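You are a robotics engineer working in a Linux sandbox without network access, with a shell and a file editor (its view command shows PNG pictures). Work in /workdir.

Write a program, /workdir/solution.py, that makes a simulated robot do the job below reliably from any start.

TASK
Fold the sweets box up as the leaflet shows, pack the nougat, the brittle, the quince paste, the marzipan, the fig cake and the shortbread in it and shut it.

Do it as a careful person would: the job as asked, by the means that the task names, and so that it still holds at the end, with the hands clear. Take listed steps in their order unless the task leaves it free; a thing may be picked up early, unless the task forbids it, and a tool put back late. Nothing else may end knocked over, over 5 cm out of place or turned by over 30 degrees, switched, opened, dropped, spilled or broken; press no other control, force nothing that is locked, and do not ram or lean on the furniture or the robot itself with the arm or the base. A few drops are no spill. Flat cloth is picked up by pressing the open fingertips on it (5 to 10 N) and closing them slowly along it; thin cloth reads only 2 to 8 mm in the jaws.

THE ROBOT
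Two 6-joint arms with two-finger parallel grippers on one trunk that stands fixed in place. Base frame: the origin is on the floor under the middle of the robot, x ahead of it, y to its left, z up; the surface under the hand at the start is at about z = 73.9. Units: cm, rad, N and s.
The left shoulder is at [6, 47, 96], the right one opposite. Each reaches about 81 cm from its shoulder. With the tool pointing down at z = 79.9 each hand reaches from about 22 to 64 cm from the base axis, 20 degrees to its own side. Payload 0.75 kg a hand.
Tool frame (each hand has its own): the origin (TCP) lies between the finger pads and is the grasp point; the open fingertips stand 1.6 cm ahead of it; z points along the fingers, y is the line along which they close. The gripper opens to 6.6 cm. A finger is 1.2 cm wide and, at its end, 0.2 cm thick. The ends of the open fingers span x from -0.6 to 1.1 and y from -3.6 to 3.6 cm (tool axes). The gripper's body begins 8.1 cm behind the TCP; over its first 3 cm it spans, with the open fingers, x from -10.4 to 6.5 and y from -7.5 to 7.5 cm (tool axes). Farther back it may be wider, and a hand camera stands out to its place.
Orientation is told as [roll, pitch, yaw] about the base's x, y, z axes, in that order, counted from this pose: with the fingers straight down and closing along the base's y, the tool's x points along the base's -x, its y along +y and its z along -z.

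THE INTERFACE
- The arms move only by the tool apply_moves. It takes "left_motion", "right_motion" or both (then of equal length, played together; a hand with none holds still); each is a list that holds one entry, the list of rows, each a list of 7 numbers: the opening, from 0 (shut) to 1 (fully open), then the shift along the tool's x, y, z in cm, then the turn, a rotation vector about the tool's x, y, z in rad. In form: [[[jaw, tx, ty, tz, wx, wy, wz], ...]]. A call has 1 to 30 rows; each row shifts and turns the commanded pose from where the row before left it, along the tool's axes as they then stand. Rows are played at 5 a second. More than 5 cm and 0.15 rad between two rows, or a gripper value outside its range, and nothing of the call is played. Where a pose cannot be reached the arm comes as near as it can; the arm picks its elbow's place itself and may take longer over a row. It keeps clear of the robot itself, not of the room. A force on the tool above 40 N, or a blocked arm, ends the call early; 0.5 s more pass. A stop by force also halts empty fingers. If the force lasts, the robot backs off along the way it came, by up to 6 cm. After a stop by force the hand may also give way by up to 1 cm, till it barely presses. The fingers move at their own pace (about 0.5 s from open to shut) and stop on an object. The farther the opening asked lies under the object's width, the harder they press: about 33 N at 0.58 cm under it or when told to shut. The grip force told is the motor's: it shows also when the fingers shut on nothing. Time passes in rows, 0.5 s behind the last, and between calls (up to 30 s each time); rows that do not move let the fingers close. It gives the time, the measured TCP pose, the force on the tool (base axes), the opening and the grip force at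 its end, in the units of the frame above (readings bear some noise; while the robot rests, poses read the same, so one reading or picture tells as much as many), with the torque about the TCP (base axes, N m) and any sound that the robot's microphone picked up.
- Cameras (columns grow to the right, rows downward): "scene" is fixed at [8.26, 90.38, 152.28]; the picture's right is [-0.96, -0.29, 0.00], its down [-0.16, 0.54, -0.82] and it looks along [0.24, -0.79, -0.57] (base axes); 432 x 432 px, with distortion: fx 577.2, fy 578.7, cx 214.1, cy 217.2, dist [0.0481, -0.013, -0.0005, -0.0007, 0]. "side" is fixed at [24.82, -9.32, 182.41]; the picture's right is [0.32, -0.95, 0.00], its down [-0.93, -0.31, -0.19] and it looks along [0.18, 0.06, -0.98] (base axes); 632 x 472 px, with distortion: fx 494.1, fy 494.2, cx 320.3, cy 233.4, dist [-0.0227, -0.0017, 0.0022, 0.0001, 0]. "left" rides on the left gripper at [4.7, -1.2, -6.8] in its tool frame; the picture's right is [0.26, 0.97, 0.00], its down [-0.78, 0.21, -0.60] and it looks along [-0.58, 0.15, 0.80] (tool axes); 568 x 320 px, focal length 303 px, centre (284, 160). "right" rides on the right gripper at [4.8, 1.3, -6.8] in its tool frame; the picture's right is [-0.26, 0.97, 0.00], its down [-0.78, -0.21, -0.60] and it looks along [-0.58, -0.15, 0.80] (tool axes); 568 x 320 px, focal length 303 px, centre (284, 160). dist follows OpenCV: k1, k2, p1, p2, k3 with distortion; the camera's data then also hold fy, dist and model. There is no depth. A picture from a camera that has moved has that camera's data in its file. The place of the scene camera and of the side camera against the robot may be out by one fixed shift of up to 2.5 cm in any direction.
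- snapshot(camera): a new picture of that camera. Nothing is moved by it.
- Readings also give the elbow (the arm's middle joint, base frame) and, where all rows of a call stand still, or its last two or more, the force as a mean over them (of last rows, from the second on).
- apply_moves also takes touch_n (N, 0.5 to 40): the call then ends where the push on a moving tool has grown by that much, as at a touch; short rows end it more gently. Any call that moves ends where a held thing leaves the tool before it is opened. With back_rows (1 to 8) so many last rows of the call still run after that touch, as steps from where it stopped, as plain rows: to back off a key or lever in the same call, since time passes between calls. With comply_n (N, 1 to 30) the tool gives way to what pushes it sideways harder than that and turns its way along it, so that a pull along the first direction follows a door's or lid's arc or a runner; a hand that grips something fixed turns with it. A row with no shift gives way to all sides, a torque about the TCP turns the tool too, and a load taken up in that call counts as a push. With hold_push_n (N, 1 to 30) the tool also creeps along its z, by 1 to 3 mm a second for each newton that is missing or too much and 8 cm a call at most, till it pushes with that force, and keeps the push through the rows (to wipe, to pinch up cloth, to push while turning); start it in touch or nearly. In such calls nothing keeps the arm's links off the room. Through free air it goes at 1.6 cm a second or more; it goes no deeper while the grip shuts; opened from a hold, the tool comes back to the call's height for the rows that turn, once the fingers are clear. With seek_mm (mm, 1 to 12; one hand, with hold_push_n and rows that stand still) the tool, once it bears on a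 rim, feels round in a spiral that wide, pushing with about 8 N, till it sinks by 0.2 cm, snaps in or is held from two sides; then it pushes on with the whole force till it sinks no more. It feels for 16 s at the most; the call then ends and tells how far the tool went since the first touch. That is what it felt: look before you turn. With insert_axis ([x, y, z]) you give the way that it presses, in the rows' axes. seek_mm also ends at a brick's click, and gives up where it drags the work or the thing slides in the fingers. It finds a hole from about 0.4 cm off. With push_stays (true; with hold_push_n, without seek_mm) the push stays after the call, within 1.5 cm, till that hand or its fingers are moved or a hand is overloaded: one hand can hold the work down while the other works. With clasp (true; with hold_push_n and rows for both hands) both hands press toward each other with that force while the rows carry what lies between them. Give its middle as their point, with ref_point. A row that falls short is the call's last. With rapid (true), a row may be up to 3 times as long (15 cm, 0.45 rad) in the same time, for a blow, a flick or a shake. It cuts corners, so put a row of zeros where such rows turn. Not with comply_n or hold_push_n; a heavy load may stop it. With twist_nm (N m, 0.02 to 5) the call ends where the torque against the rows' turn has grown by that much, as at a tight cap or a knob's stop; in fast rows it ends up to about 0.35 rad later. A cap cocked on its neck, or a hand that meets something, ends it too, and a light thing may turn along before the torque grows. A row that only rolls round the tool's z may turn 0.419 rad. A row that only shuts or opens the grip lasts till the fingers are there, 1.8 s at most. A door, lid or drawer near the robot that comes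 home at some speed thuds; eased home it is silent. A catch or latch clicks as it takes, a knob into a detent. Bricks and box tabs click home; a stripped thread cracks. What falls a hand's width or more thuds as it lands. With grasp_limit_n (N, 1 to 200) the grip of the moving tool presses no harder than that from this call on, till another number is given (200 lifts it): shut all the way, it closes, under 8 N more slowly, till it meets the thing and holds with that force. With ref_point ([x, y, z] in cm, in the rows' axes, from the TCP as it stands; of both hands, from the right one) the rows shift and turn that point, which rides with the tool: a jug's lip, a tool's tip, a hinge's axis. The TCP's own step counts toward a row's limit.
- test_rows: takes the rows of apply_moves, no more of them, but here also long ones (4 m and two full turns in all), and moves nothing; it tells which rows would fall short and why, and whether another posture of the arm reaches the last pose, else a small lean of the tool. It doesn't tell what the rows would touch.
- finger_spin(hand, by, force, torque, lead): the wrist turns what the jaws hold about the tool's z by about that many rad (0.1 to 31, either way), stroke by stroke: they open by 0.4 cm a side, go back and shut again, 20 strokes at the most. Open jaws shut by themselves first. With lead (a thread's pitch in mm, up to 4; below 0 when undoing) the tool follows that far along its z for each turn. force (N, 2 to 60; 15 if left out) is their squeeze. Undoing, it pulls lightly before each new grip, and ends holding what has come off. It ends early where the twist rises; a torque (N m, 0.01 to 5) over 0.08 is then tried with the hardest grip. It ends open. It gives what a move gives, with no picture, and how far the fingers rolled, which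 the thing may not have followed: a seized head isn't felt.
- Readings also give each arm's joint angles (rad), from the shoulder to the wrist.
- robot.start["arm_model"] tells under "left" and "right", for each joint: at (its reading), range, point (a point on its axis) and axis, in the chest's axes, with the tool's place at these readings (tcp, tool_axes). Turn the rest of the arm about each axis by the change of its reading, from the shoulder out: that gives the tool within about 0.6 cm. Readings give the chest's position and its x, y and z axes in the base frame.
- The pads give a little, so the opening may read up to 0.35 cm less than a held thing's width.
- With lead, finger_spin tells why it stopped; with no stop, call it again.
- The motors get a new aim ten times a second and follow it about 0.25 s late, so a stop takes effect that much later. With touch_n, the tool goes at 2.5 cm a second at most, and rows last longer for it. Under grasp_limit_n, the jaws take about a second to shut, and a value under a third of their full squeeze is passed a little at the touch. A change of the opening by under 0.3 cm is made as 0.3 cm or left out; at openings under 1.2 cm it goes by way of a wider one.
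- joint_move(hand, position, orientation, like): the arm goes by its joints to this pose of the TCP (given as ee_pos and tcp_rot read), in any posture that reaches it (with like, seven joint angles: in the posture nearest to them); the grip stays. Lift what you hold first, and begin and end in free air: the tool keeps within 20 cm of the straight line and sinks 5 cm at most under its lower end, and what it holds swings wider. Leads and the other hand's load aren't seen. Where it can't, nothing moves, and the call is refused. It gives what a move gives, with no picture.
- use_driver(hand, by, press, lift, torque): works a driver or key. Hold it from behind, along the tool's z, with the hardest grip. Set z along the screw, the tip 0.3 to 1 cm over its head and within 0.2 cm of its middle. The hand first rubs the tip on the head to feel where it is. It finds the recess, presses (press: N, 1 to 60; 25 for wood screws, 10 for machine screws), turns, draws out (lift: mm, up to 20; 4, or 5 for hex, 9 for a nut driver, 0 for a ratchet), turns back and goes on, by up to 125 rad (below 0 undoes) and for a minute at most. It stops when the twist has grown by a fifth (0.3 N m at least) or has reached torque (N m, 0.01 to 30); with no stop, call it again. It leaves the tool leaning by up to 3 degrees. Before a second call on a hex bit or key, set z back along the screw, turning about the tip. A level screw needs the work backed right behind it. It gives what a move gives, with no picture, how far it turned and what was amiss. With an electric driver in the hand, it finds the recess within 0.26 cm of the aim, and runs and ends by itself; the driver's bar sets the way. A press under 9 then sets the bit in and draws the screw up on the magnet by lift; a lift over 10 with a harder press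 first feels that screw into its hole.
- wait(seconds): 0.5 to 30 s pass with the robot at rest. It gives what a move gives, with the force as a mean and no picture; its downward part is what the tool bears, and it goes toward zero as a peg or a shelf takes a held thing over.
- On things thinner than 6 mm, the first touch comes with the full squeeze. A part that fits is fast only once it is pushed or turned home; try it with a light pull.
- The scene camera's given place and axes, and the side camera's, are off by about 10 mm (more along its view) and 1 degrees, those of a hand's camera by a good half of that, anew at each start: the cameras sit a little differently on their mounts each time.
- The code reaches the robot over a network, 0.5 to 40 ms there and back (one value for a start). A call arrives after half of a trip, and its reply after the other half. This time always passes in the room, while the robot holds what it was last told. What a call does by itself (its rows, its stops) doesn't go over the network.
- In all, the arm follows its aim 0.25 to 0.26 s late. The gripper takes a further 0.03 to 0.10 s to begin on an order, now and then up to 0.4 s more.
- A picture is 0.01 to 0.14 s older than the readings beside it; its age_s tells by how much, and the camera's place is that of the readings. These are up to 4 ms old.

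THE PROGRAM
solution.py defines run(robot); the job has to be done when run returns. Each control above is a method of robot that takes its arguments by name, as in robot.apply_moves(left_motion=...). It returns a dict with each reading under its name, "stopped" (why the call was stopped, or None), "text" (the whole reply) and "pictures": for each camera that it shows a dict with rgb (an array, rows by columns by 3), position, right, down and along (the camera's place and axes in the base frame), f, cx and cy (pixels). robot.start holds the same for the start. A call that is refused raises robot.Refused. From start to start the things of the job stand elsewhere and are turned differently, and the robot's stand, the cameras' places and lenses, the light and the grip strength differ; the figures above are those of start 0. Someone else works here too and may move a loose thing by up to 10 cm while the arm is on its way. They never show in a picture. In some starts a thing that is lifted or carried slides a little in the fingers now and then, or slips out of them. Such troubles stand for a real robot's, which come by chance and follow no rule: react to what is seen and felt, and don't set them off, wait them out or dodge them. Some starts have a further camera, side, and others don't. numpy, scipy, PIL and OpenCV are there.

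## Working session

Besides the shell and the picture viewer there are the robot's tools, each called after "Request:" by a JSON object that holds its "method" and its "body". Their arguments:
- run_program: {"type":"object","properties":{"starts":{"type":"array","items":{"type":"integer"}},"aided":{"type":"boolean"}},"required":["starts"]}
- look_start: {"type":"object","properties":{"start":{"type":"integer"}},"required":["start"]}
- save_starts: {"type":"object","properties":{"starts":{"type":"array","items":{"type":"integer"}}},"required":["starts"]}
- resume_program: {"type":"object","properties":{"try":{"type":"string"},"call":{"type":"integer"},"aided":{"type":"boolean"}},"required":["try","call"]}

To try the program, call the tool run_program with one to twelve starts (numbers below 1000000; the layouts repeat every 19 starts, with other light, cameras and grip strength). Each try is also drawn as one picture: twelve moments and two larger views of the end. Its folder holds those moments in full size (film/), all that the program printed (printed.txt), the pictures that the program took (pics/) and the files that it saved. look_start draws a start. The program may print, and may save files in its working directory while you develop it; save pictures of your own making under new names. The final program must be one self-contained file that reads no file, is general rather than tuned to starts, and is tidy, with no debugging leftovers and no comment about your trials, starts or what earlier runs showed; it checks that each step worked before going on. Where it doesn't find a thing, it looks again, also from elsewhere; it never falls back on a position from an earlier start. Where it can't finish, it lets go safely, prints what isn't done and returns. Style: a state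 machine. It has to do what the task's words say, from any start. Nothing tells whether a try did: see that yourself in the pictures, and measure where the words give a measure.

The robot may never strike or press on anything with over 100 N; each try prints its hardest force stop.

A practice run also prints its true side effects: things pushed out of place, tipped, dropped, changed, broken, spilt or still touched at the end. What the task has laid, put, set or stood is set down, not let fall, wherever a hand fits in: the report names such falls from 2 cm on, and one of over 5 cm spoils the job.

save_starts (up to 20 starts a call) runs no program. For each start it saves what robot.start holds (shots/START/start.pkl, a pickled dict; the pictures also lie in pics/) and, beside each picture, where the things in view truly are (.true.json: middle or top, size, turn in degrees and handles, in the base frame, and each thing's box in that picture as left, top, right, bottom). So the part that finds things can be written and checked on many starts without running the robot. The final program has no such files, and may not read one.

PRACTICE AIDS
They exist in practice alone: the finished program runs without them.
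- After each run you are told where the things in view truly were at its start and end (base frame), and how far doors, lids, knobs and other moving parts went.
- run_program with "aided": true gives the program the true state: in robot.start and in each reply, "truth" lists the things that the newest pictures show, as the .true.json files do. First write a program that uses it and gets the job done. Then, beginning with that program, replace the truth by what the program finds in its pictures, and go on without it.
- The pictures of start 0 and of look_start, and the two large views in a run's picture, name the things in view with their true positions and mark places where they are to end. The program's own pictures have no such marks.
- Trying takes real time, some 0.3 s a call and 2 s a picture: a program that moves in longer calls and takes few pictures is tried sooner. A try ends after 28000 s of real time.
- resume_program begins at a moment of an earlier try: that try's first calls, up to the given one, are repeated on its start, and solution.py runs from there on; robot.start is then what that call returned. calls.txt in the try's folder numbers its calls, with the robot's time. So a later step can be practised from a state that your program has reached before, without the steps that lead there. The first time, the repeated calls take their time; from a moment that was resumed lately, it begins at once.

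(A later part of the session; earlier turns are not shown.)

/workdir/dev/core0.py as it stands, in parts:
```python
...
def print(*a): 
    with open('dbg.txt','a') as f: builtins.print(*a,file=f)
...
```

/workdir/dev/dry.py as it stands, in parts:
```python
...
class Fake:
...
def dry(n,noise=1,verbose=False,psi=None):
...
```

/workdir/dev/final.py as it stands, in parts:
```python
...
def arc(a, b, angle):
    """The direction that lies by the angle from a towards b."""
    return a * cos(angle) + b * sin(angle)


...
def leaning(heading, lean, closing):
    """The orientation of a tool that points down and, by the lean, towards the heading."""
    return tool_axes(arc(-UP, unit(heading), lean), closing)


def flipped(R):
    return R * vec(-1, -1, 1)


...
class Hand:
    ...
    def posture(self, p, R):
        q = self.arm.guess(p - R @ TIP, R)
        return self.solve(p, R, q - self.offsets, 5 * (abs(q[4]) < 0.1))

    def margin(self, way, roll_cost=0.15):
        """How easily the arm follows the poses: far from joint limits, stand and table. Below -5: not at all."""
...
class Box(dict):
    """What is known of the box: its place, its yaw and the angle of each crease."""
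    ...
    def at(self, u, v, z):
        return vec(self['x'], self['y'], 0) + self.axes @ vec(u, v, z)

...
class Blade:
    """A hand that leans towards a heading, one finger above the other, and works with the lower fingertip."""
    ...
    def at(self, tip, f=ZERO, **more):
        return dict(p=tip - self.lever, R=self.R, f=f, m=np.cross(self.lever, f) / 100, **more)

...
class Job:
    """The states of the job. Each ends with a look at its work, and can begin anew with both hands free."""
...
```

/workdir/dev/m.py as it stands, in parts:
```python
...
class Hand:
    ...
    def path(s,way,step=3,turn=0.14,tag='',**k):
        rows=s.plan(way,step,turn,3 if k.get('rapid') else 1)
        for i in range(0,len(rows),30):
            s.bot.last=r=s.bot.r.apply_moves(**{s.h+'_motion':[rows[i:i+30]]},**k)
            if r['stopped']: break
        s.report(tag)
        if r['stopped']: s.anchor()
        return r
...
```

```bash
cd /workdir; sed -n '/seat_tabs.p/,$p' runs/107_start5/dbg.txt | cut -c1-170 | sed 's/ns=.*fw:/ fw:/; s/ fw:.*//' | head -60; sed -n "/pack', 'fig/,\$p" runs/108_start16/dbg.txt | grep -v "swing\|trim\|\.rise\|sweet" | sed 's/| TRUE \(\[[^]]*\] [-0-9.]*\) t/| \1 t/' | cut -c1-190 | head -80
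```

```text
338 518s seat_tabs.p l[-5.2  9.6  0.7]e[-0.7 -0.2 -0.3] F[-2  1  2] j1.12 g5.3 
339 519s seat_tabs.p r[ 3.7 -2.5  8.4]e[-0.3 -0.  -0.1] F[ 0  0 -5] j0.0 g25.3 
340 523s seat_tabs.p r[ 7.  11.2  6.9]e[-0.2 -0.  -0.1] F[-5 -4  2] j0.0 g26.2 
341 524s trim.p r[ 7.4 11.4  7.2]e[0.2 0.2 0.2] F[-2 -1 -2] j0.0 g26.1 
342 525s trim.p r[ 7.2 11.1  7. ]e[-0.1 -0.1 -0.1] F[ 3  4 -2] j0.0 g25.9 
343 527s press.p r[ 7.2 11.   5.1]e[-0.  -0.2 -0.2] F[ 2  4 14] j0.0 g25.6 
   peek 344 scene [34.5, -13.1] 1.0 t0 fw=90 wt=60 iw=119 
345 528s bear.p r[ 7.2 10.9  5. ]e[-0.  -0.3 -0.3] F[ 0  8 21] j0.0 g25.9 
   peek 346 scene [34.5, -13.1] 1.0 t0 fw=90 wt=61 iw=118 
347 529s seat_tabs.p r[ 7.2 10.9  5. ]e[-0.  -0.3 -0.3] F[ 2  7 20] j0.0 g25.4 
   peek 348 scene [34.5, -13.1] 1.0 t0 fw=90 wt=62 iw=117 
349 530s bear.p r[ 7.2 10.9  4.9]e[-0.1 -0.3 -0.4] F[ 4 11 29] j0.0 g24.9 
   peek 350 scene [34.5, -13.1] 1.0 t0 fw=90 wt=67 iw=113 
351 532s seat_tabs.p r[ 7.2 10.8  4.9]e[-0.1 -0.3 -0.4] F[ 3 10 28] j0.0 g25.5 
   peek 352 scene [34.5, -13.1] 1.0 t0 fw=90 wt=69 iw=111 
353 532s seat_tabs.p r[ 7.2 10.9  4.9]e[-0.1 -0.3 -0.4] F[ 1  7 20] j0.0 g25.3 
   peek 354 scene [34.5, -13.1] 1.0 t0 fw=90 wt=70 iw=110 
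355 535s release.p l[-4.7 10.  11.2]e[-0.2  0.3 -0.8] F[ 0  0 -4] j6.6 g0.1 
   peek 356 scene [34.5, -13.1] 0.0 t0 fw=91 wt=69 iw=110 
357 536s roll_in.p l[-4.5 14.9 11.6]e[ 0.   0.2 -0.4] F[ 4 -8  0] j0.0 g23.2 
   peek 358 scene [34.5, -13.1] 0.0 t0 fw=91 wt=69 iw=110 
359 538s jump.swing l[-2.9  8.8 10.6] F[ 2 -5 -3] j0.0 g23.4 
360 539s hover.p l[-2.9  8.9  7. ]e[ 0.1  0.3 -0.4] F[-2  4  3] j0.0 g23.6 
   peek 361 scene [34.5, -13.1] 0.0 t0 fw=91 wt=69 iw=109 
362 540s trim.p l[-2.9  8.7  7.3]e[ 0.   0.  -0.1] F[-2  3  3] j0.0 g23.5 
   peek 363 scene [34.5, -13.1] 0.0 t0 fw=91 wt=69 iw=109 
364 542s press.p l[-3.   8.7  5.3]e[-0.   0.1 -0.1] F[-3  4 19] j0.0 g23.0 
   peek 365 scene [34.5, -13.2] 0.0 t0 fw=91 wt=69 iw=109 
366 543s bear.p l[-3.   8.7  5.3]e[-0.   0.1 -0.1] F[-2  3 22] j0.0 g23.3 
   peek 367 scene [34.5, -13.2] 0.0 t0 fw=91 wt=69 iw=109 
368 544s bear.p l[-3.   8.7  5.3]e[-0.   0.1 -0.1] F[-1  3 26] j0.0 g22.8 
   peek 369 scene [34.5, -13.2] 0.0 t0 fw=91 wt=69 iw=109 
370 545s press_home.p l[-3.   8.7  5.3]e[-0.   0.1 -0.1] F[ 0  3 25] j0.0 g22.8 
   peek 371 scene [34.5, -13.2] 0.0 t0 fw=91 wt=69 iw=109 
372 546s bear.p l[-3.   8.7  5.3]e[-0.   0.1 -0.1] F[ 0  2 29] j0.0 g23.2 
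   peek 373 scene [34.5, -13.2] 0.0 t0 fw=91 wt=69 iw=109 
374 547s bear.p l[-3.   8.7  5.3]e[-0.   0.1 -0.1] F[ 0  1 30] j0.0 g22.6 
   peek 375 scene [34.5, -13.2] 0.0 t0 fw=91 wt=69 iw=109 
376 548s press_home.p l[-3.   8.7  5.3]e[-0.   0.1 -0.1] F[ 1  0 29] j0.0 g22.9 
   peek 377 scene [34.5, -13.2] 0.0 t0 fw=90 wt=69 iw=108 
378 550s press_home.p l[-3.  12.5 10.3]e[-0.  -0.1 -0.1] F[ 2 -4 -5] j0.0 g23.2 
   peek 379 scene [34.5, -13.2] 0.0 t0 fw=90 wt=69 iw=109 
380 551s roll_in.p l[-2.9 24.5 16.7]e[ 0.  -0.1  0.3] F[ 3 -3 -2] j0.0 g23.1 
   peek 381 scene [34.5, -13.2] 0.0 t0 fw=90 wt=69 iw=109 
382 552s roll_in.p r[ 7.4 11.3  5.4]e[0.2 0.1 0. ] F[0 0 2] j0.0 g26.1 
   peek 383 scene [34.5, -13.9] -1.0 t0 fw=55 iw=70 bw=24 
384 554s release.p r[9.4 7.4 7.6]e[ 0.  -0.4 -0.8] F[ 6  4 -3] j0.6 g0.0 
385 556s rise.p r[ 9.4  7.5 21.9]e[ 0.  -0.3 -0.8] F[ 1  0 -3] j6.6 g0.0 
386 558s jump.swing r[-10.1  11.3  23.1] F[3 7 0] j6.6 g0.0 
   fit 387 q0.63 n158 d1.3 x=34.4 y=-14.5 y=-2.8 fw=57.4 | TRUE [34.6, -14.8] -1.0 t0 fw=51 wt=36 iw=72 ns=79 nfe=83 nbe=92 fs=79 ffe=82
   fit 387 q0.63 n158 d1.4 x=34.4 y=-14.9 y=-2.4 fw=51.7 | TRUE [34.6, -14.8] -1.0 t0 fw=51 wt=36 iw=72 ns=79 nfe=83 nbe=92 fs=79 ffe=82
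388 559s jump.swing r[-14.2   3.7  23.4] F[2 6 0] j6.6 g0.1 
   fit 389 q0.63 n169 d1.7 x=34.7 y=-15.2 y=-2.4 fw=39.5 | TRUE [34.6, -14.8] -1.0 t0 fw=51 wt=36 iw=72 bw=24 ns=79 nfe=83 nbe=92 ffe=82
   fit 389 q0.56 n144 d1.5 x=35.2 y=-15.1 y=-3.8 fw=43.0 | TRUE [34.6, -14.8] -1.0 t0 fw=51 wt=36 iw=72 bw=24 ns=79 nfe=83 nbe=92 ffe=82
!!! roll_in: the front has sprung open
390 562s jump.swing r[ -1.6 -34.6  24.1] F[4 1 1] j6.6 g0.1 
391 563s release.p l[-4.4 27.5 19. ]e[-0.  -0.1  0.4] F[ 3 -2 -2] j0.0 g23.4 
392 564s rise.p l[-4.4 27.7 20.3]e[-0.1  0.1  0.3] F[ 0  2 -4] j0.0 g23.9 
393 566s jump.swing l[-1.7 49.6 20.3] F[ 0  1 -3] j0.0 g24.0 
=== ('roll_in',) call 393 sim 566 real 129 at 20:37:12 pics 22
=== ('pack', 'fig cake') call 449 sim 732 real 39 at 20:40:26 pics 1
450 735s pack.unhold l[ 3.  13.2 10.3]e[ 0.  -0.1 -0. ] F[ 4 -6 -2] j0.0 g25.6 
   fit 452 q0.89 n229 d0.2 x=32.7 y=-14.4 y=13.3 | [32.5, -14.6] 14.0 t0 fw=90 wt=81 iw=98 f=87 ns=89 nfe=90 nw=93 fs=89
459 744s close_in.hover l[27.1 13.6  3.3]e[ 0.1  0.  -0. ] F[ 2 -1  2] j6.6 g0.0 
463 747s _run_code.pack l[27.  13.5  0.6]e[ 0. -0. -0.] F[-7  5  2] j6.6 g0.1 
464 750s _run_code.pack l[27.1 13.3  0.7]e[ 0.2 -0.2  0. ] F[-1  0  2] j4.32 g4.3 
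465 754s _run_code.pack l[5.1 4.5 3. ]e[-0.2  0.3 -0.4] F[-4  7  2] j4.32 g4.3 
468 758s _run_code.pack l[5.3 4.4 0.7]e[0.  0.2 0. ] F[-5  8  4] j4.32 g4.0 
469 762s _run_code.pack l[ 5.4 27.8 11.4]e[ 0.3 -0.3  0.5] F[ 4 -4 -2] j5.31 g0.0 
   fit 471 q0.89 n235 d0.2 x=32.7 y=-14.4 y=13.1 | [32.7, -14.5] 13.0 t0 fw=90 wt=81 iw=98 l=27 f=87 nfe=90 nbe=92 nw=93
=== ('pack', 'shortbread') call 471 sim 763 real 72 at 20:40:59 pics 6
476 769s close_in.hover l[31.7 25.5  3.4]e[0.2 0.1 0.1] F[0 0 1] j6.2 g0.1 
480 772s _run_code.pack l[31.3 25.6  0.6]e[-0.1  0.1 -0.1] F[-4  3  2] j6.2 g0.1 
481 775s _run_code.pack l[31.4 25.5  0.4]e[-0.1  0.1 -0.2] F[-6  5  1] j3.89 g6.5 
482 781s _run_code.pack l[-5.5  4.6  3.2]e[-0.3  0.1 -0.2] F[-1  5  1] j3.89 g5.9 
485 784s _run_code.pack l[-5.1  4.7  0.5]e[ 0.   0.3 -0.2] F[-2  8  2] j3.89 g5.9 
486 788s _run_code.pack l[-5.3 28.1 11.1]e[-0.  -0.3  0.5] F[ 2 -5 -2] j4.88 g0.0 
   fit 488 q0.88 n227 d0.2 x=32.7 y=-14.5 y=13.2 | [32.7, -14.5] 13.0 t0 fw=90 wt=81 iw=98 l=27 f=87 nfe=90 nbe=92 nw=93
=== ('shut',) call 488 sim 788 real 99 at 20:41:25 pics 9
491 793s hover.hover l[0.1 8.8 8.3]e[0.  0.1 0.4] F[-1  3  2] j0.0 g25.9 
494 796s hold_down.press l[-0.   8.8  5.2]e[-0.1  0.1 -0.2] F[-1  2 16] j0.0 g25.7 
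   fit 496 q0.79 n278 d1.4 x=32.9 y=-14.3 y=12.7 bw=3.6 l=25.0 | [32.7, -14.5] 13.0 t0 wt=81 iw=98 f=87 ns=89 nfe=90 nbe=92 fs=89 fbe=91
499 803s shut.hover r[  0.1 -40.2   7.1]e[ 0.1  0.  -0.1] F[-4  3  2] j0.0 g25.0 
502 809s _run_code.shut r[  0.7 -10.4   5.1]e[0.7 0.1 0.7] F[ 2 -4  4] j0.0 g24.9 
503 812s _run_code.shut r[ 0.1 -7.4  6. ]e[0.1 0.1 0.3] F[ 0 -2 -2] j6.6 g0.2 
504 814s _run_code.shut l[-0.1 11.3  9.9]e[-0.1  0.  -0.2] F[ 1  1 -3] j0.0 g26.0 
505 816s _run_code.shut r[ 0.2 -7.2  5.9]e[0.1 0.2 0.4] F[-1  0  0] j6.6 g0.1 
508 818s _run_code.shut l[0.5 8.2 9.8]e[ 0.4  0.5 -0.3] F[-3 10  3] j0.0 g25.3 
509 821s shut.together l[0.5 9.  5.6]e[ 0.4  0.3 -0.3] F[1 2 0] j0.0 g25.9 r[ 0.3 -7.2  5.2]e[0.3 0.  0.5] F[-3 -4  9] j6.6 g0.1 
510 822s _run_code.shut l[ 0.1 11.7  8.3]e[ 0.1 -0.2  0.1] F[ 2 -5 -3] j0.0 g25.6 
511 823s _run_code.shut r[ 0.2 -7.1  5. ]e[ 0.2 -0.   0.3] F[-3 -3  2] j6.6 g0.2 
512 824s hover.hover l[0.3 7.4 8.3]e[ 0.2  0.1 -0.1] F[-2  5  1] j0.0 g26.1 
514 827s shut.press l[-0.1  8.   4.7]e[-0.2  0.6 -0.7] F[ 2 -5 14] j0.0 g25.8 
515 829s _run_code.shut r[-0.2 -8.8 16.8]e[-0.2  0.1  0.1] F[-1 -1 -3] j6.6 g0.1 
516 832s _run_code.shut l[ 0.1 23.1 15.8]e[ 0.1 -0.3  0.4] F[ 3 -5 -2] j0.0 g26.2 
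=== ('check',) call 516 sim 832 real 166 at 20:42:33 pics 10
   fit 519 q0.14 n48 d14.4 x=30.3 y=-14.7 y=13.4 bw=91.3 l=91.6 | [27.5, -42.3] 88.0 t75 bw=19 l=21 f=95 nbe=89 nw=93 fs=90 fbe=89 fw=93
   fit 519 q0.31 n65 d3.8 x=18.7 y=-11.1 y=39.6 bw=105.6 l=37.8 | [27.5, -42.3] 88.0 t75 bw=19 l=21 f=95 nbe=89 nw=93 fs=90 fbe=89 fw=93
   fit 521 q0.05 n19 d4.9 x=31.0 y=-15.7 y=15.9 bw=91.4 l=97.3 | [29.7, -36.7] 51.0 t142 bw=30 l=19 f=97 ns=90 nbe=89 nw=93 fbe=89 fw=93
   fit 521 q0.18 n46 d25.6 x=26.9 y=-25.4 y=-38.6 bw=50.1 l=66.7 | [29.7, -36.7] 51.0 t142 bw=30 l=19 f=97 ns=90 nbe=89 nw=93 fbe=89 fw=93
   fit 523 q0.00 n0 d15.0 x=32.9 y=-14.3 y=12.7 bw=88.0 l=90.0 | [29.7, -36.7] 51.0 t142 bw=30 l=19 f=97 ns=90 nbe=89 fs=90 fbe=89 fw=93
   fit 523 q0.42 n65 d28.2 x=19.0 y=-24.5 y=46.8 bw=103.4 l=83.3 | [29.7, -36.7] 51.0 t142 bw=30 l=19 f=97 ns=90 nbe=89 fs=90 fbe=89 fw=93
   fit 525 q0.03 n11 d14.9 x=32.1 y=-14.8 y=11.9 bw=86.0 l=91.7 | [29.7, -36.7] 51.0 t142 bw=30 l=19 f=97 nbe=89 nw=93 fs=90 fbe=89 fw=93
   fit 525 q0.31 n41 d5.8 x=13.8 y=-20.6 y=35.3 bw=66.2 l=36.7 | [29.7, -36.7] 51.0 t142 bw=30 l=19 f=97 nbe=89 nw=93 fs=90 fbe=89 fw=93
!!! check: the box does not look as it should
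527 849s let_go.release l[-0.6 25.6 19.1]e[-0.1 -0.2  0.6] F[ 3 -4 -1] j0.0 g26.0 
=== ('check',) call 529 sim 852 real 201 at 20:43:08 pics 14
   fit 532 q0.03 n10 d15.0 x=30.5 y=-15.3 y=16.9 bw=88.0 l=90.0 | [29.7, -36.7] 51.0 t142 iw=98 bw=30 l=19 ns=90 nbe=89 nw=93 fs=90 fbe=89
   fit 532 q0.07 n17 d12.7 x=26.3 y=-24.7 y=-0.8 bw=15.1 l=78.3 | [29.7, -36.7] 51.0 t142 iw=98 bw=30 l=19 ns=90 nbe=89 nw=93 fs=90 fbe=89
   fit 534 q0.06 n17 d5.2 x=31.0 y=-15.5 y=16.4 bw=84.9 l=103.2 | [29.7, -36.7] 51.0 t142 bw=30 l=19 f=97 ns=90 nbe=89 nw=93 fbe=89 fw=93
   fit 534 q0.29 n73 d3.8 x=26.6 y=-24.7 y=-33.3 bw=26.7 l=89.7 | [29.7, -36.7] 51.0 t142 bw=30 l=19 f=97 ns=90 nbe=89 nw=93 fbe=89 fw=93
   fit 536 q0.01 n2 d12.2 x=32.9 y=-14.6 y=13.0 bw=86.5 l=87.9 | [29.7, -36.7] 51.0 t142 wt=81 iw=98 bw=30 l=19 ns=90 nbe=89 fs=90 fbe=89
   fit 536 q0.45 n84 d7.1 x=18.1 y=-23.4 y=47.1 bw=95.0 l=76.0 | [29.7, -36.7] 51.0 t142 wt=81 iw=98 bw=30 l=19 ns=90 nbe=89 fs=90 fbe=89
   fit 538 q0.03 n11 d15.0 x=32.2 y=-14.9 y=12.0 bw=86.3 l=90.5 | [29.7, -36.7] 51.0 t142 bw=30 l=19 f=97 nbe=89 nw=93 fbe=89 fw=93
   fit 538 q0.33 n43 d7.7 x=15.5 y=-22.6 y=37.9 bw=65.8 l=43.1 | [29.7, -36.7] 51.0 t142 bw=30 l=19 f=97 nbe=89 nw=93 fbe=89 fw=93
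!!! check: the box does not look as it should
540 868s let_go.release l[10.2 49.2 24.5]e[ 0.  -0.2  0.5] F[ 1  0 -3] j0.0 g26.0 
=== ('check',) call 541 sim 869 real 232 at 20:43:38 pics 18
=== end call 541 sim 869 real 232 at 20:43:38
```

View /workdir/runs/108_start16/film.png

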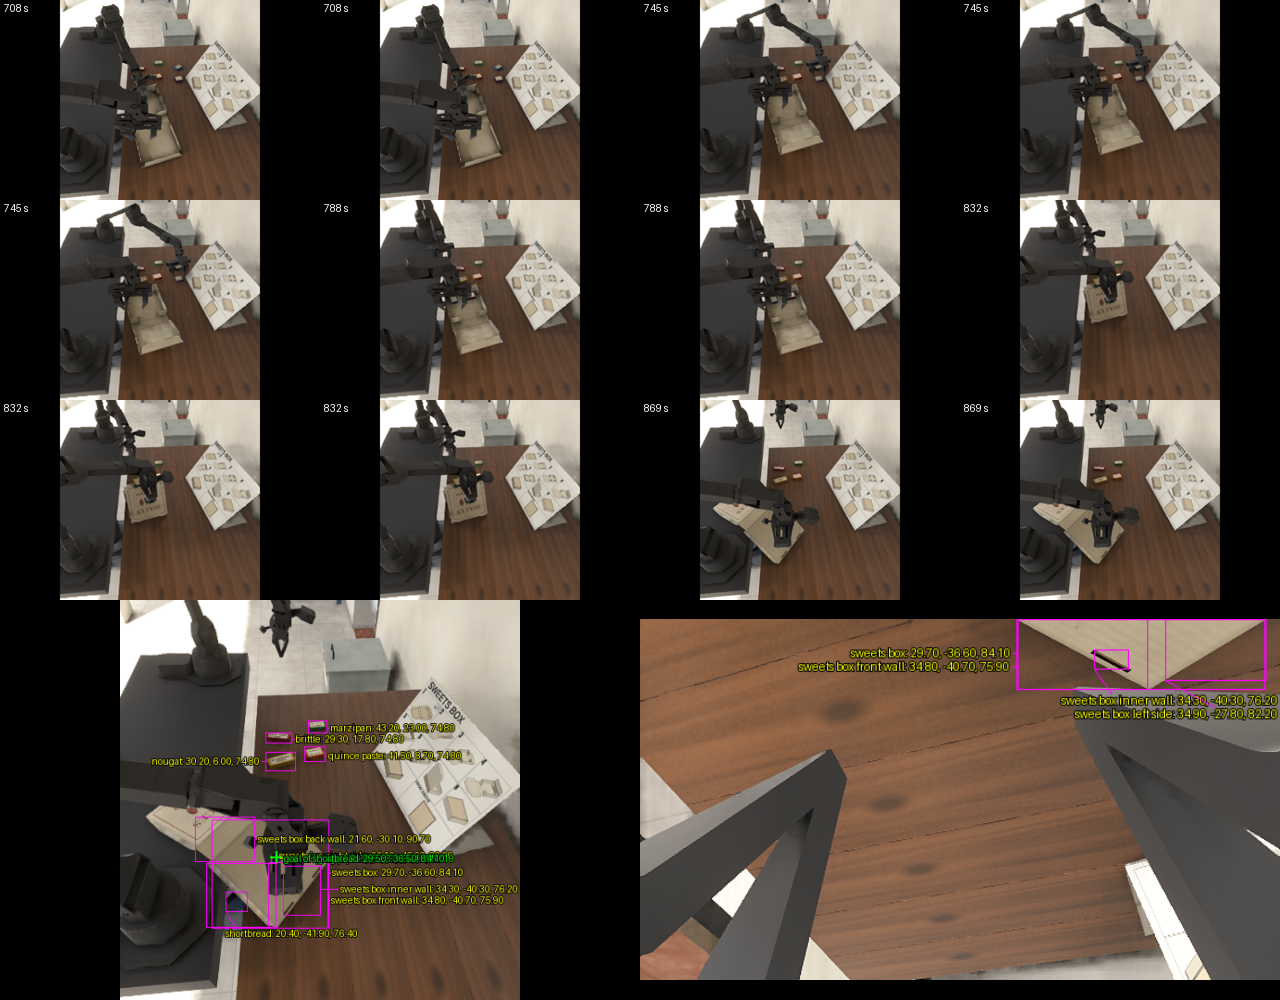

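```bash
cd /workdir; ls runs/108_start16/film; sed -n '/^51[4-9]/p' runs/108_start16/dbg.txt | cut -c1-150; grep -n "def shut" -A48 dev/lid.py | tail -52 | cut -c1-240; ls runs/090*/; tail -42 runs/090*/dbg.txt | cut -c1-250
```

```text
00_708s.png
01_708s.png
02_745s.png
03_745s.png
04_745s.png
05_788s.png
06_788s.png
07_832s.png
08_832s.png
09_832s.png
10_869s.png
11_869s.png
514 827s shut.press l[-0.1  8.   4.7]e[-0.2  0.6 -0.7] F[ 2 -5 14] j0.0 g25.8 
515 829s _run_code.shut r[-0.2 -8.8 16.8]e[-0.2  0.1  0.1] F[-1 -1 -3] j6.6 g0.1 
516 832s _run_code.shut l[ 0.1 23.1 15.8]e[ 0.1 -0.3  0.4] F[ 3 -5 -2] j0.0 g26.2 
517 833s picture.rise r[-0.3 -8.9 34.2]e[-0.3 -0.  -0.1] F[-4 -3 -4] j6.6 g0.2 
518 835s jump.swing r[-12.  -26.3  38.6] F[4 1 1] j6.6 g0.1 
224-    for P in (10,18): lstate(b,L.path([K.at(t,-P*UP,n=3)]))
225-    R.path([dict(p=R.p-2*V+3*UP,f=O,n=3),dict(p=R.p-2*V+12*UP)]); lstate(b); L.path([K.at(t,n=2),K.at(t+2*UP,n=4),K.at(t+8*UP+6*V)]); b.last=b.r.wait(seconds=5); lstate(b,b.last)
226-def turn_ear(b,sd,fb,a0,e0=0,r=3.6,d=4.4,top=166,hold=4):
227-    h=b.R; E=Ear(b,sd,fb); out=[]
228-    turn=lambda:[E.at(a0,e,r,d,0) for e in np.linspace(e0,top,9)]
229-    E.choose(h,turn); h.rise(16,jaw=3.5); h.jump(**E.at(a0,e0,12,d,0)); h.path([E.at(a0,e0,7,d,0)]); h.trim(); h.path([E.at(a0,e0,r,d,0,n=3),dict(jaw=0,n=3)],grasp_limit_n=200); out.append((h.opening(),b.ang(E.name)))
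230-    h.path(turn()+[dict(n=5*hold)]); out.append((h.opening(),b.ang(E.name),b.ang(E.side)))
231-    h.path([E.at(a0,e,r,d,0) for e in np.linspace(top-10,92,4)]); release(b,h,2.5); b.snap('right'); print('turn',*out,b.state())
232-SW={'nougat':(9,3.8,-5.3,1.8),'brittle':(8.5,3,0,2),'quince paste':(6,4.2,5.2,2.8),'marzipan':(6.2,3.6,0,4.3),'fig cake':(5.2,4.4,5.2,4),'shortbread':(5,4,-5.2,4.2)}
233-def pack(b,n):
234-    h=b.L; l,w,u,v=SW[n]; t=b.truth[n]; c=A([*t['centre'][:2],TZ+.65]); V=b.B[:,1]; slot=b.W(u,v,.7); side=lambda d:np.cross(UP,d)
235-    for la in range(12,46,3):
236-        RP=lean(-V,la,side(-V))
237-        if h.margin([dict(p=slot+z*UP,R=RP) for z in (0,7)])>.03: break
238-    opts=[]
239-    for k in ((0,90,180,270) if l<5.5 else (0,180)):
240-        for mis in (0,-12,12):
241-            d=Rz(rad(t['yaw']+k+mis))[:,0]
242-            if d@azim(h,c)<0: continue
243-            for lb in range(0,46,5): opts.append((abs(lb-la)+1.5*abs(mis)+4*(k%180>0),lean(d,lb,side(d)),(w,l)[k%180>0],lb,mis))
244-    for _,R,g,lb,mis in sorted(opts,key=lambda o:o[0]):
245-        if h.margin([dict(p=c+z*UP,R=R) for z in (0,8)])>.03: break
246-    h.rise(9,jaw=min(6.6,g+2.2)); h.jump(c+8*UP,R); h.path([dict(p=c+3.2*UP)]); h.trim(); h.path([dict(p=c,n=3)]); h.path([dict(jaw=0,n=6)],grasp_limit_n=5); f0=h.force()[2]
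247-    h.path([dict(p=c+3.5*UP,n=3),dict(n=3)]); b.snap('left'); o=[la,lb,mis,h.opening(),b.last['left_finger_force'],b.truth[n]['tilt']]
248-    h.path([dict(p=b.W(u,15,8),R=RP),dict(p=slot+7*UP),dict(p=slot+3*UP)]); h.trim(); b.snap('left'); o+=[h.opening(),b.truth[n]['tilt']]
249-    h.path([dict(p=slot,n=4),{}]); o+=[h.force().round()]; h.path([dict(jaw=h.opening()+.8,n=3),dict(p=slot+8*UP)],grasp_limit_n=200); b.snap('left')
250-    print(n,*o,loc(b,A(b.truth[n]['centre'])),round(b.truth[n]['yaw']-yawof(b.B)-90)%180,b.c[:2])
251-def rake(b):
252-    h=b.R; V=b.B[:,1]; R=lean(V,8,b.B[:,0]); R=max((R,R@Rz(np.pi)),key=lambda R:-abs(h.posture(b.W(0,0,1),R)[0][5])); b.L.path([dict(p=b.W(0,20,12))]); h.rise(22,jaw=1.4); h.jump(b.W(0,6,20),R)
253-    for n in list(SW)[:3]:
254-        l,w,u,v=SW[n]; h.path([dict(p=b.W(u,v+l/2+1.4,6.5)),dict(p=b.W(u,v+l/2+1.4,3.5))]); h.trim(); h.path([dict(p=b.W(u,v+l/2+1.4,.9),n=2),dict(p=b.W(u,.6,.9),n=6),{},dict(p=b.W(u,1.6,1.2)),dict(p=b.W(u,2,6.5))])
255-    h.path([dict(p=b.W(0,0,20)),dict(p=b.W(0,-20,24))]); b.snap('side'); print('rake',*[(loc(b,A(b.truth[n]['centre'])),round(b.truth[n]['yaw']-yawof(b.B)-90)%180) for n in list(SW)[:3]],b.c[:2])
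256:def shut(b):
257-    L,R=b.L,b.R; c0=b.c.copy(); V=b.B[:,1]
258-    t=b.W(0,8.8,5.25); K=Blade(L,azim(L,t),56,0); L.path([dict(f=O,jaw=0)]); L.jump(**K.at(t+5*UP+2*V)); L.path([K.at(t+2*UP)]); L.trim(); L.path([K.at(t,n=3),K.at(t,-4*UP,n=2),K.at(t,-13*UP,n=2)]); lstate(b)
259-    at=vblock(b); be,la=lidnow(b); e=Lid(b,be,la); t=loc(b,e.H+16.5*e.e-1.5*e.n); R.rise(22,jaw=0)
260-    R.jump(**at(t[1]-10,t[2]+9,66)); R.path([at(t[1]-10,t[2],66),at(t[1],t[2],66)]); R.trim()
261-    def step(r):
262-        lstate(b,r)
263-        if norm(b.c-c0)>3: raise Unreach('box moved')
264-        if R.force()[2]>18 or R.force()@V<-15: raise Unreach('jam')
265-    step(R.path([at(-24,13,66),at(-18,13,66),at(-15.5,9,66,n=3),at(-14.5,4.3,66,n=4),at(-10.4,4.2,66,f=2,n=6)]))
266-    step(R.path([at(-10.4,4.2,66,6.6,f=2,n=5),at(-10.6,4.2,25,6.6,f=0,n=8)])); L.path([dict(f=O,n=2),K.at(b.W(0,10.5,5.8)),K.at(b.W(0,14,7))])
267-    step(R.path([at(-10.6,4.2,21,6.6,f=0,n=3)])); la=lidnow(b)[1]
268-    def tuck(la,d=0,r=2.0): return K.at(b.W(0,-10.15+19.3*cs(la)[1]+d,max(5.7,5.05+19.3*cs(la)[0]-r)))
269-    L.path([tuck(la,3.5)]); L.trim(); step(L.path([dict(tuck(la,0),n=5)]))
270-    for l,lam in ((la+(82-la)/2,21-(82-la)/2),(82,21-(82-la))): step(b.both([dict(tuck(l,-.1),n=4)],[at(-10.6,4.2,lam,6.6,n=4)]))
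271-    step(L.path([K.at(b.W(0,12,8),n=3)])); step(R.path([at(-10.4,4.2,8,6.6,f=0,n=4)]))
272-    t=b.W(0,7.5,5.3); K=Blade(L,azim(L,t),38,0); L.path([K.at(t+3*UP)]); L.trim(); lstate(b,L.path([K.at(t,n=3),K.at(t,-4*UP,n=2)]))
273-    for P in (10,18): lstate(b,L.path([K.at(t,-P*UP,n=3)]))
274-    R.path([dict(p=R.p-2*V+3*UP,f=O,n=3),dict(p=R.p-2*V+12*UP)]); lstate(b); L.path([K.at(t,n=2),K.at(t+2*UP,n=4),K.at(t+8*UP+6*V)]); b.last=b.r.wait(seconds=5); lstate(b,b.last)
275-SW={'nougat':(9,3.8,-4.9,-3.8),'brittle':(8.5,3,-.15,-3.8),'quince paste':(6,4.2,4.8,-2.9),'marzipan':(6.2,3.6,0,4.4),'fig cake':(5.2,4.4,5.2,4.2),'shortbread':(5,4,-5.2,4.4)}
calls.txt
dbg.txt
film
film.png
log.pkl
pics
printed.txt
solution.py
     snap 36 scene  [33.1, -14.7, 74.0] -162.0 0 wt=89 fw=89 iw=90 rs=90? ls=89? rbe=93 lbe=92 bw=91 llw=93? rlw=93? lf=81 l=69
     snap 37 side  [33.1, -14.7, 74.0] -162.0 0 wt=89 fw=89 iw=90 rs=90? ls=89? rbe=93 lbe=92 bw=91 llw=93? rlw=93? lf=81 l=69
1021.6 l  [29.6 -4.1 83.8] e [-0.  -0.1 -0.2] [0.  0.3 0.2] F [-1.  0. -4.] 0 j 0.0 18.7
1022.4 l trim [29.6 -4.1 83.9] e [-0.  -0.1 -0.1] [ 0.2  0.1 -0.1] F [ 2. -5. -3.] -1 j 0.0 19.4
1023.1 l trim [29.5 -4.  84. ] e [-0.1 -0.   0. ] [ 0.2 -0.2 -0.4] F [ 3. -4. -3.] 0 j 0.0 18.8
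1024.7 l  [30.6 -7.1 84.2] e [-0.1  0.2  0.2] [ 0.1 -0.3 -0.1] F [-3.  6.  2.] 1 j 0.0 18.6
     snap 38 scene  [33.1, -14.7, 74.0] -162.0 0 wt=89 fw=89 iw=90 rs=90? ls=89? rbe=93 lbe=92 bw=90 llw=93? rlw=93? lf=99 l=69
     snap 39 side  [33.1, -14.7, 74.0] -162.0 0 wt=89 fw=89 iw=90 rs=90? ls=89? rbe=93 lbe=92 bw=90 llw=93? rlw=93? lf=99 l=69
1026.2 l  [30.4 -6.8 82.2] e [-0.2  0.   0.3] [-0.2 -0.2 -0.1] F [ 0. -0.  2.] 2 j 0.0 19.0
1026.2 r  [ 35.8 -22.1  79.6] e [0.2 0.  0.6] [ 0.8 -0.6 -0.6] F [-3. -3.  2.] 2 j 6.58 0.4
     snap 40 scene  [33.1, -14.7, 74.0] -162.0 0 wt=89 fw=89 iw=90 rs=90? ls=89? rbe=93 lbe=92 bw=90 llw=93? rlw=93? lf=99 l=77
     snap 41 side  [33.1, -14.7, 74.0] -162.0 0 wt=89 fw=89 iw=90 rs=90? ls=89? rbe=93 lbe=92 bw=90 llw=93? rlw=93? lf=99 l=77
1027.7 l  [30.2 -6.5 80. ] e [-0.2 -0.1  0.2] [-0.2 -0.1 -0.1] F [0. 0. 2.] 3 j 0.0 18.8
1027.7 r  [ 35.7 -22.   79. ] e [ 0.2 -0.   0.4] [ 0.5 -0.2 -0.8] F [-3. -1.  3.] 2 j 6.58 0.6
     snap 42 scene  [33.1, -14.7, 74.0] -162.0 0 wt=89 fw=89 iw=90 rs=90? ls=89? rbe=93 lbe=92 bw=90 llw=93? rlw=93? lf=92 l=87
     snap 43 side  [33.1, -14.7, 74.0] -162.0 0 wt=89 fw=89 iw=90 rs=90? ls=89? rbe=93 lbe=92 bw=90 llw=93? rlw=93? lf=92 l=87
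1028.9 l  [29.1 -3.4 81.9] e [-0.3 -0.  -0.1] [ 0.  -0.3 -0.3] F [ 1. -5. -3.] 3 j 0.0 18.8
     snap 44 scene  [33.1, -14.7, 74.0] -162.0 0 wt=89 fw=89 iw=90 rs=90? ls=89? rbe=93 lbe=92 bw=90 llw=93? rlw=93? lf=92 l=87
     snap 45 side  [33.1, -14.7, 74.0] -162.0 0 wt=89 fw=89 iw=90 rs=90? ls=89? rbe=93 lbe=92 bw=90 llw=93? rlw=93? lf=92 l=87
1030.3 r  [ 35.7 -22.   79. ] e [ 0.2 -0.2  0.4] [ 0.3 -0.4 -0.5] F [-3. -3.  3.] -4 j 6.54 0.1
     snap 46 scene  [33.1, -14.7, 74.0] -162.0 0 wt=89 fw=89 iw=90 rs=90? ls=89? rbe=93 lbe=92 bw=90 llw=93? rlw=93? lf=92 l=87
     snap 47 side  [33.1, -14.7, 74.0] -162.0 0 wt=89 fw=89 iw=90 rs=90? ls=89? rbe=93 lbe=92 bw=90 llw=93? rlw=93? lf=92 l=87
1031.6 l  [30.8 -7.6 82.4] e [-0.   0.1  0.1] [-0.3 -0.3 -0.1] F [-2.  5.  2.] 2 j 0.0 18.8
1032.3 l trim [30.9 -7.7 82.3] e [ 0.  0. -0.] [0.4 0.2 0.2] F [-2.  6.  2.] 3 j 0.0 19.0
1033.1 l trim [30.8 -7.8 82.3] e [-0.1 -0.1  0. ] [-0.2 -0.1 -0.4] F [ 2. -4. -0.] 2 j 0.0 18.5
1034.6 l  [30.5 -7.5 78.6] e [-0.3  0.2 -0.7] [ 0.5  0.5 -0.3] F [ 1. -1.  3.] 0 j 0.0 19.1
     snap 48 scene  [33.1, -14.7, 74.0] -162.0 0 wt=89 fw=89 iw=90 rs=90? ls=89? rbe=93 lbe=93 bw=91 llw=93? rlw=93? lf=90 l=91
     snap 49 side  [33.1, -14.7, 74.0] -162.0 0 wt=89 fw=89 iw=90 rs=90? ls=89? rbe=93 lbe=93 bw=91 llw=93 rlw=93? lf=90 l=91
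1035.8 l  [30.5 -7.4 78.5] e [-0.4  0.3 -0.8] [ 0.9  0.5 -0.4] F [ 3. -5.  9.] 1 j 0.0 18.9
     snap 50 scene  [33.1, -14.7, 74.0] -162.0 0 wt=89 fw=89 iw=90 rs=90? ls=89? rbe=93 lbe=93 bw=91 llw=93 rlw=93? lf=90? l=91
     snap 51 side  [33.1, -14.7, 74.0] -162.0 0 wt=89 fw=89 iw=90 rs=90? ls=89? rbe=93 lbe=93 bw=91 llw=93 rlw=93? lf=90? l=91
1037.1 l  [30.3 -7.2 78.5] e [-0.6  0.5 -0.8] [ 1.9  0.6 -0.8] F [ 3. -8. 16.] 1 j 0.0 18.6
     snap 52 scene  [33.0, -14.5, 74.0] -162.0 0 wt=89 fw=89 iw=90 rs=90? ls=89? rbe=95 lbe=93 bw=91 llw=93 rlw=93? lf=90? l=91
     snap 53 side  [33.0, -14.5, 74.0] -162.0 0 wt=89 fw=89 iw=90 rs=90? ls=89? rbe=95 lbe=93 bw=91 llw=93 rlw=93? lf=90? l=91
1038.9 r  [ 36.  -23.8  90.8] e [-0.1 -0.   0.2] [ 0.3  0.  -0.2] F [ 1.  0. -4.] 17 j 6.58 0.0
     snap 54 scene  [33.0, -14.5, 74.0] -162.0 0 wt=89 fw=89 iw=90 rs=90 ls=90 rbe=95? lbe=93? bw=91? llw=93 rlw=93 lf=90? l=91
     snap 55 side  [33.0, -14.5, 74.0] -162.0 0 wt=89 fw=89 iw=90 rs=90 ls=90 rbe=95? lbe=93? bw=91? llw=93 rlw=93 lf=90? l=91
1041.3 l  [28.7 -2.3 87.3] e [-0.3 -0.3 -0. ] [-0.2  0.2 -0.6] F [ 2. -6. -2.] -2 j 0.0 19.1
     snap 56 scene  [33.0, -14.5, 74.0] -162.0 0 wt=89 fw=89 iw=90 rs=90? ls=90? rbe=91 lbe=91 bw=87 llw=93 rlw=93? lf=90? l=90
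     snap 57 side  [33.0, -14.5, 74.0] -162.0 0 wt=89 fw=89 iw=90 rs=90? ls=90? rbe=91 lbe=91 bw=87 llw=93 rlw=93? lf=89 l=90
     snap 58 scene  [33.0, -14.5, 74.0] -162.0 0 wt=89 fw=89 iw=90 rs=90? ls=90? rbe=91 lbe=91 bw=87 llw=93 rlw=93? lf=89 l=90
     snap 59 right  [33.0, -14.5, 74.0] -162.0 0 wt=89 fw=89 iw=90 rs=90? ls=90? rbe=91 lbe=91 bw=87 llw=93 rlw=93 lf=89 l=90
```

```bash
cd /workdir; python3 -c "
import cv2,numpy as np,glob
fs=sorted(glob.glob('runs/108_start16/film/*'))
ims=[cv2.imread(fs[i]) for i in (6,7,8,9)]; print(ims[0].shape)
ims=[cv2.resize(i[70:270,160:340],None,fx=2.2,fy=2.2,interpolation=cv2.INTER_CUBIC) for i in ims]
cv2.imwrite('view/a.png',np.hstack(ims))
"; grep -n "" runs/108_start16/calls.txt | tail -32 | head -14 | cut -c1-120; grep -n "snap" runs/090*/dbg.txt | sed -n '20,36p' | grep scene | cut -c1-170; grep -c heard runs/090*/dbg.txt
```

```text
(400, 640, 3)
510:510 821.8 s apply_moves
511:511 823.1 s apply_moves
512:512 824.3 s apply_moves
513:513 825.0 s apply_moves
514:514 827.0 s apply_moves
515:515 828.7 s apply_moves
516:516 831.7 s apply_moves
517:517 833.4 s apply_moves
518:518 835.4 s joint_move
519:519 835.5 s snapshot
520:520 838.0 s joint_move
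521:521 838.1 s snapshot
522:522 841.1 s joint_move
523:523 841.2 s snapshot
141:     snap 30 scene  [33.3, -15.2, 74.0] -162.0 0 wt=89 fw=90 iw=90 rs=90 ls=89 rbe=93? lbe=92? bw=6? llw=93 rlw=93? lf=81 l=22
149:     snap 32 scene  [33.3, -15.2, 74.0] -162.0 0 wt=89 fw=90 iw=90 rs=90? ls=89? rbe=93 lbe=92 bw=91 llw=93 rlw=93? lf=81? l=34
152:     snap 34 scene  [33.3, -15.1, 74.0] -162.0 0 wt=89 fw=90 iw=90 rs=90? ls=89? rbe=93 lbe=92 bw=91 llw=93? rlw=93? lf=81 l=66
0
```

View /workdir/view/a.png

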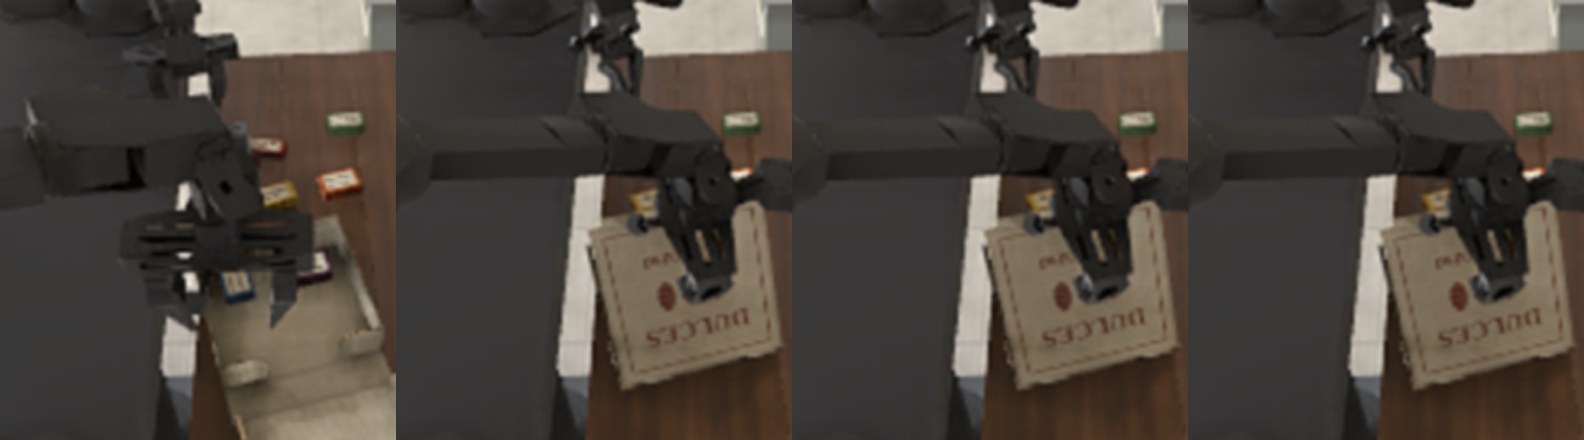

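```bash
cd /workdir; grep -n -B8 -A10 "click" runs/070*/dbg.txt | grep -v "side  \[" | cut -c1-170 | head -40; cat > dev/t1.py <<'E'
import sys; sys.path.insert(0,'/workdir/dev'); sys.argv=sys.argv[:1]
src=open('/workdir/dev/dry.py').read().split('def truth')[0]; exec(src)
job=Job(Fake(5)); right=job.right; box=Box(x=34.3,y=-13.2,yaw=0)
for heading in (20,32,40):
  for lean in (58,62):
    t=Blade(right,arc(box.V,-box.U,heading),lean); top=box.at(7.3,11.1,5.2)
    print(heading,lean,[(R[:,0].round(2),round(right.margin([dict(p=top,R=R)]),2),right.posture(top,R)[0].round(2)) for R in (t.R,flipped(t.R))])
R=leaning(box.V,28,box.U); R=R if R[:,0]@box.V>0 else flipped(R); print(right.posture(box.at(-2,-2.5,.55),R),R[:,0],right.arm.low,right.arm.high)
E
python3 dev/t1.py
```

```text
6-511.5 l trim [33.4 -5.1 81.7] e [-0.1 -0.2  0.4] [-0.6  0.  -0.4] F [-0.  1.  2.] -2 j 0.0 19.9
7-512.4 l trim [33.6 -5.  81.2] e [ 0.   0.  -0.1] [-0.2  0.3  0.1] F [ 1. -0.  2.] -3 j 0.0 19.5
8-514.1 l  [33.6 -5.  79.4] e [ 0.1 -0.   0.1] [ 0.2 -0.6 -0.3] F [-3.  3.  9.] -2 j 0.0 19.8
9-     snap 2 left  [34.4, -13.7, 74.0] 179.0 0 wt=72 iw=107 fw=90 rfe=90 ls=88 rs=88 lbe=77
10-     snap 3 right  [34.4, -13.7, 74.0] 179.0 0 wt=72 iw=107 fw=90 rfe=90 ls=88 rs=88 lbe=77 lfe=90
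11-515.4 l  [33.6 -4.9 79.3] e [0.1 0.1 0. ] [ 1.2 -2.1 -1.6] F [ 0. -2. 17.] -3 j 0.0 19.3
12-     snap 4 left  [34.4, -13.7, 74.1] 179.0 0 wt=76 iw=103 fw=90 rfe=90 ls=89 rs=89 lbe=77 lfe=90
13-     snap 5 right  [34.4, -13.7, 74.1] 179.0 1 wt=76 iw=102 fw=90 rfe=90 ls=89 rs=89 lbe=77 lfe=90
14:516.6 l  [33.6 -4.9 79.3] e [ 0.   0.1 -0. ] [ 2.4 -3.4 -2.7] F [ 0. -3. 28.] -3 j 0.0 19.1 heard: click, click
15-     snap 6 left  [34.4, -13.6, 74.3] 178.0 1 wt=82 iw=97 fw=90 rfe=90 ls=89 rs=89 lbe=77 lfe=90
16-     snap 7 right  [34.4, -13.6, 74.3] 178.0 1 wt=82 iw=97 fw=89 rfe=90 ls=89 rs=89 lbe=77 lfe=90
17-517.8 l  [33.6 -4.8 79.2] e [ 0.   0.2 -0.1] [ 3.4 -5.3 -4. ] F [ 1. -4. 38.] -2 j 0.0 19.6
18-     snap 8 left  [34.4, -13.6, 74.6] 178.0 3 wt=92 iw=89 fw=90 rfe=90 ls=89 rs=89 lbe=77 lfe=90
19-     snap 9 right  [34.4, -13.6, 74.6] 178.0 3 wt=92 iw=89 fw=90 rfe=90 ls=89 rs=89 lbe=77 lfe=90
20-519.4 l  [33.7 -1.9 82.8] e [ 0.1  0.1 -0.5] [0.  0.5 0.7] F [ 3. -5. -4.] -2 j 0.0 19.3
21-     snap 10 left  [34.3, -13.3, 74.1] 179.0 0 wt=91 iw=88 fw=89 rfe=90 ls=89 rs=89 lbe=77 lfe=90
22-     snap 11 right  [34.3, -13.3, 74.1] 179.0 0 wt=91 iw=88 fw=89 rfe=90 ls=89 rs=89 lbe=77 lfe=90
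23-     snap 12 scene  [34.3, -13.3, 74.1] 179.0 0 wt=91 iw=88 fw=89 rfe=90 ls=89 rs=89 lbe=77 lfe=90
24-     snap 13 right  [34.3, -13.3, 74.1] 179.0 0 wt=91 iw=88 fw=89 rfe=90 ls=89 rs=89 lbe=77 lfe=90
20 58 [(array([-0.94, -0.34,  0.  ]), 0.31, array([ 0.58,  0.91,  1.35,  1.24,  1.06, -0.54])), (array([ 0.94,  0.34, -0.  ]), 0.33, array([0.59, 0.9 , 1.39, 1.25, 1.05, 2.58]))]
20 62 [(array([-0.94, -0.34,  0.  ]), 0.28, array([ 0.57,  0.94,  1.35,  1.31,  1.1 , -0.6 ])), (array([ 0.94,  0.34, -0.  ]), 0.3, array([0.57, 0.92, 1.39, 1.33, 1.09, 2.52]))]
32 58 [(array([-0.85, -0.53, -0.  ]), 0.19, array([ 0.58,  1.03,  1.09,  1.09,  1.28, -0.48])), (array([0.85, 0.53, 0.  ]), 0.21, array([0.58, 1.01, 1.14, 1.1 , 1.26, 2.64]))]
32 62 [(array([-0.85, -0.53,  0.  ]), 0.16, array([ 0.56,  1.06,  1.08,  1.15,  1.31, -0.52])), (array([ 0.85,  0.53, -0.  ]), 0.18, array([0.56, 1.04, 1.13, 1.16, 1.3 , 2.6 ]))]
40 58 [(array([-0.77, -0.64,  0.  ]), 0.09, array([ 0.58,  1.14,  0.87,  1.02,  1.44, -0.44])), (array([ 0.77,  0.64, -0.  ]), 0.12, array([0.58, 1.1 , 0.94, 1.02, 1.42, 2.68]))]
40 62 [(array([-0.77, -0.64,  0.  ]), 0.05, array([ 0.57,  1.17,  0.85,  1.08,  1.47, -0.46])), (array([ 0.77,  0.64, -0.  ]), 0.08, array([0.57, 1.14, 0.92, 1.08, 1.45, 2.65]))]
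(array([0.67, 0.49, 2.16, 1.16, 0.41, 1.18]), 9.659462754314109e-05) [-0.    0.88  0.47] [-3.05 -1.82  0.03 -3.05 -1.83 -3.05] [3.05 1.22 3.11 3.05 2.2  3.05]
```

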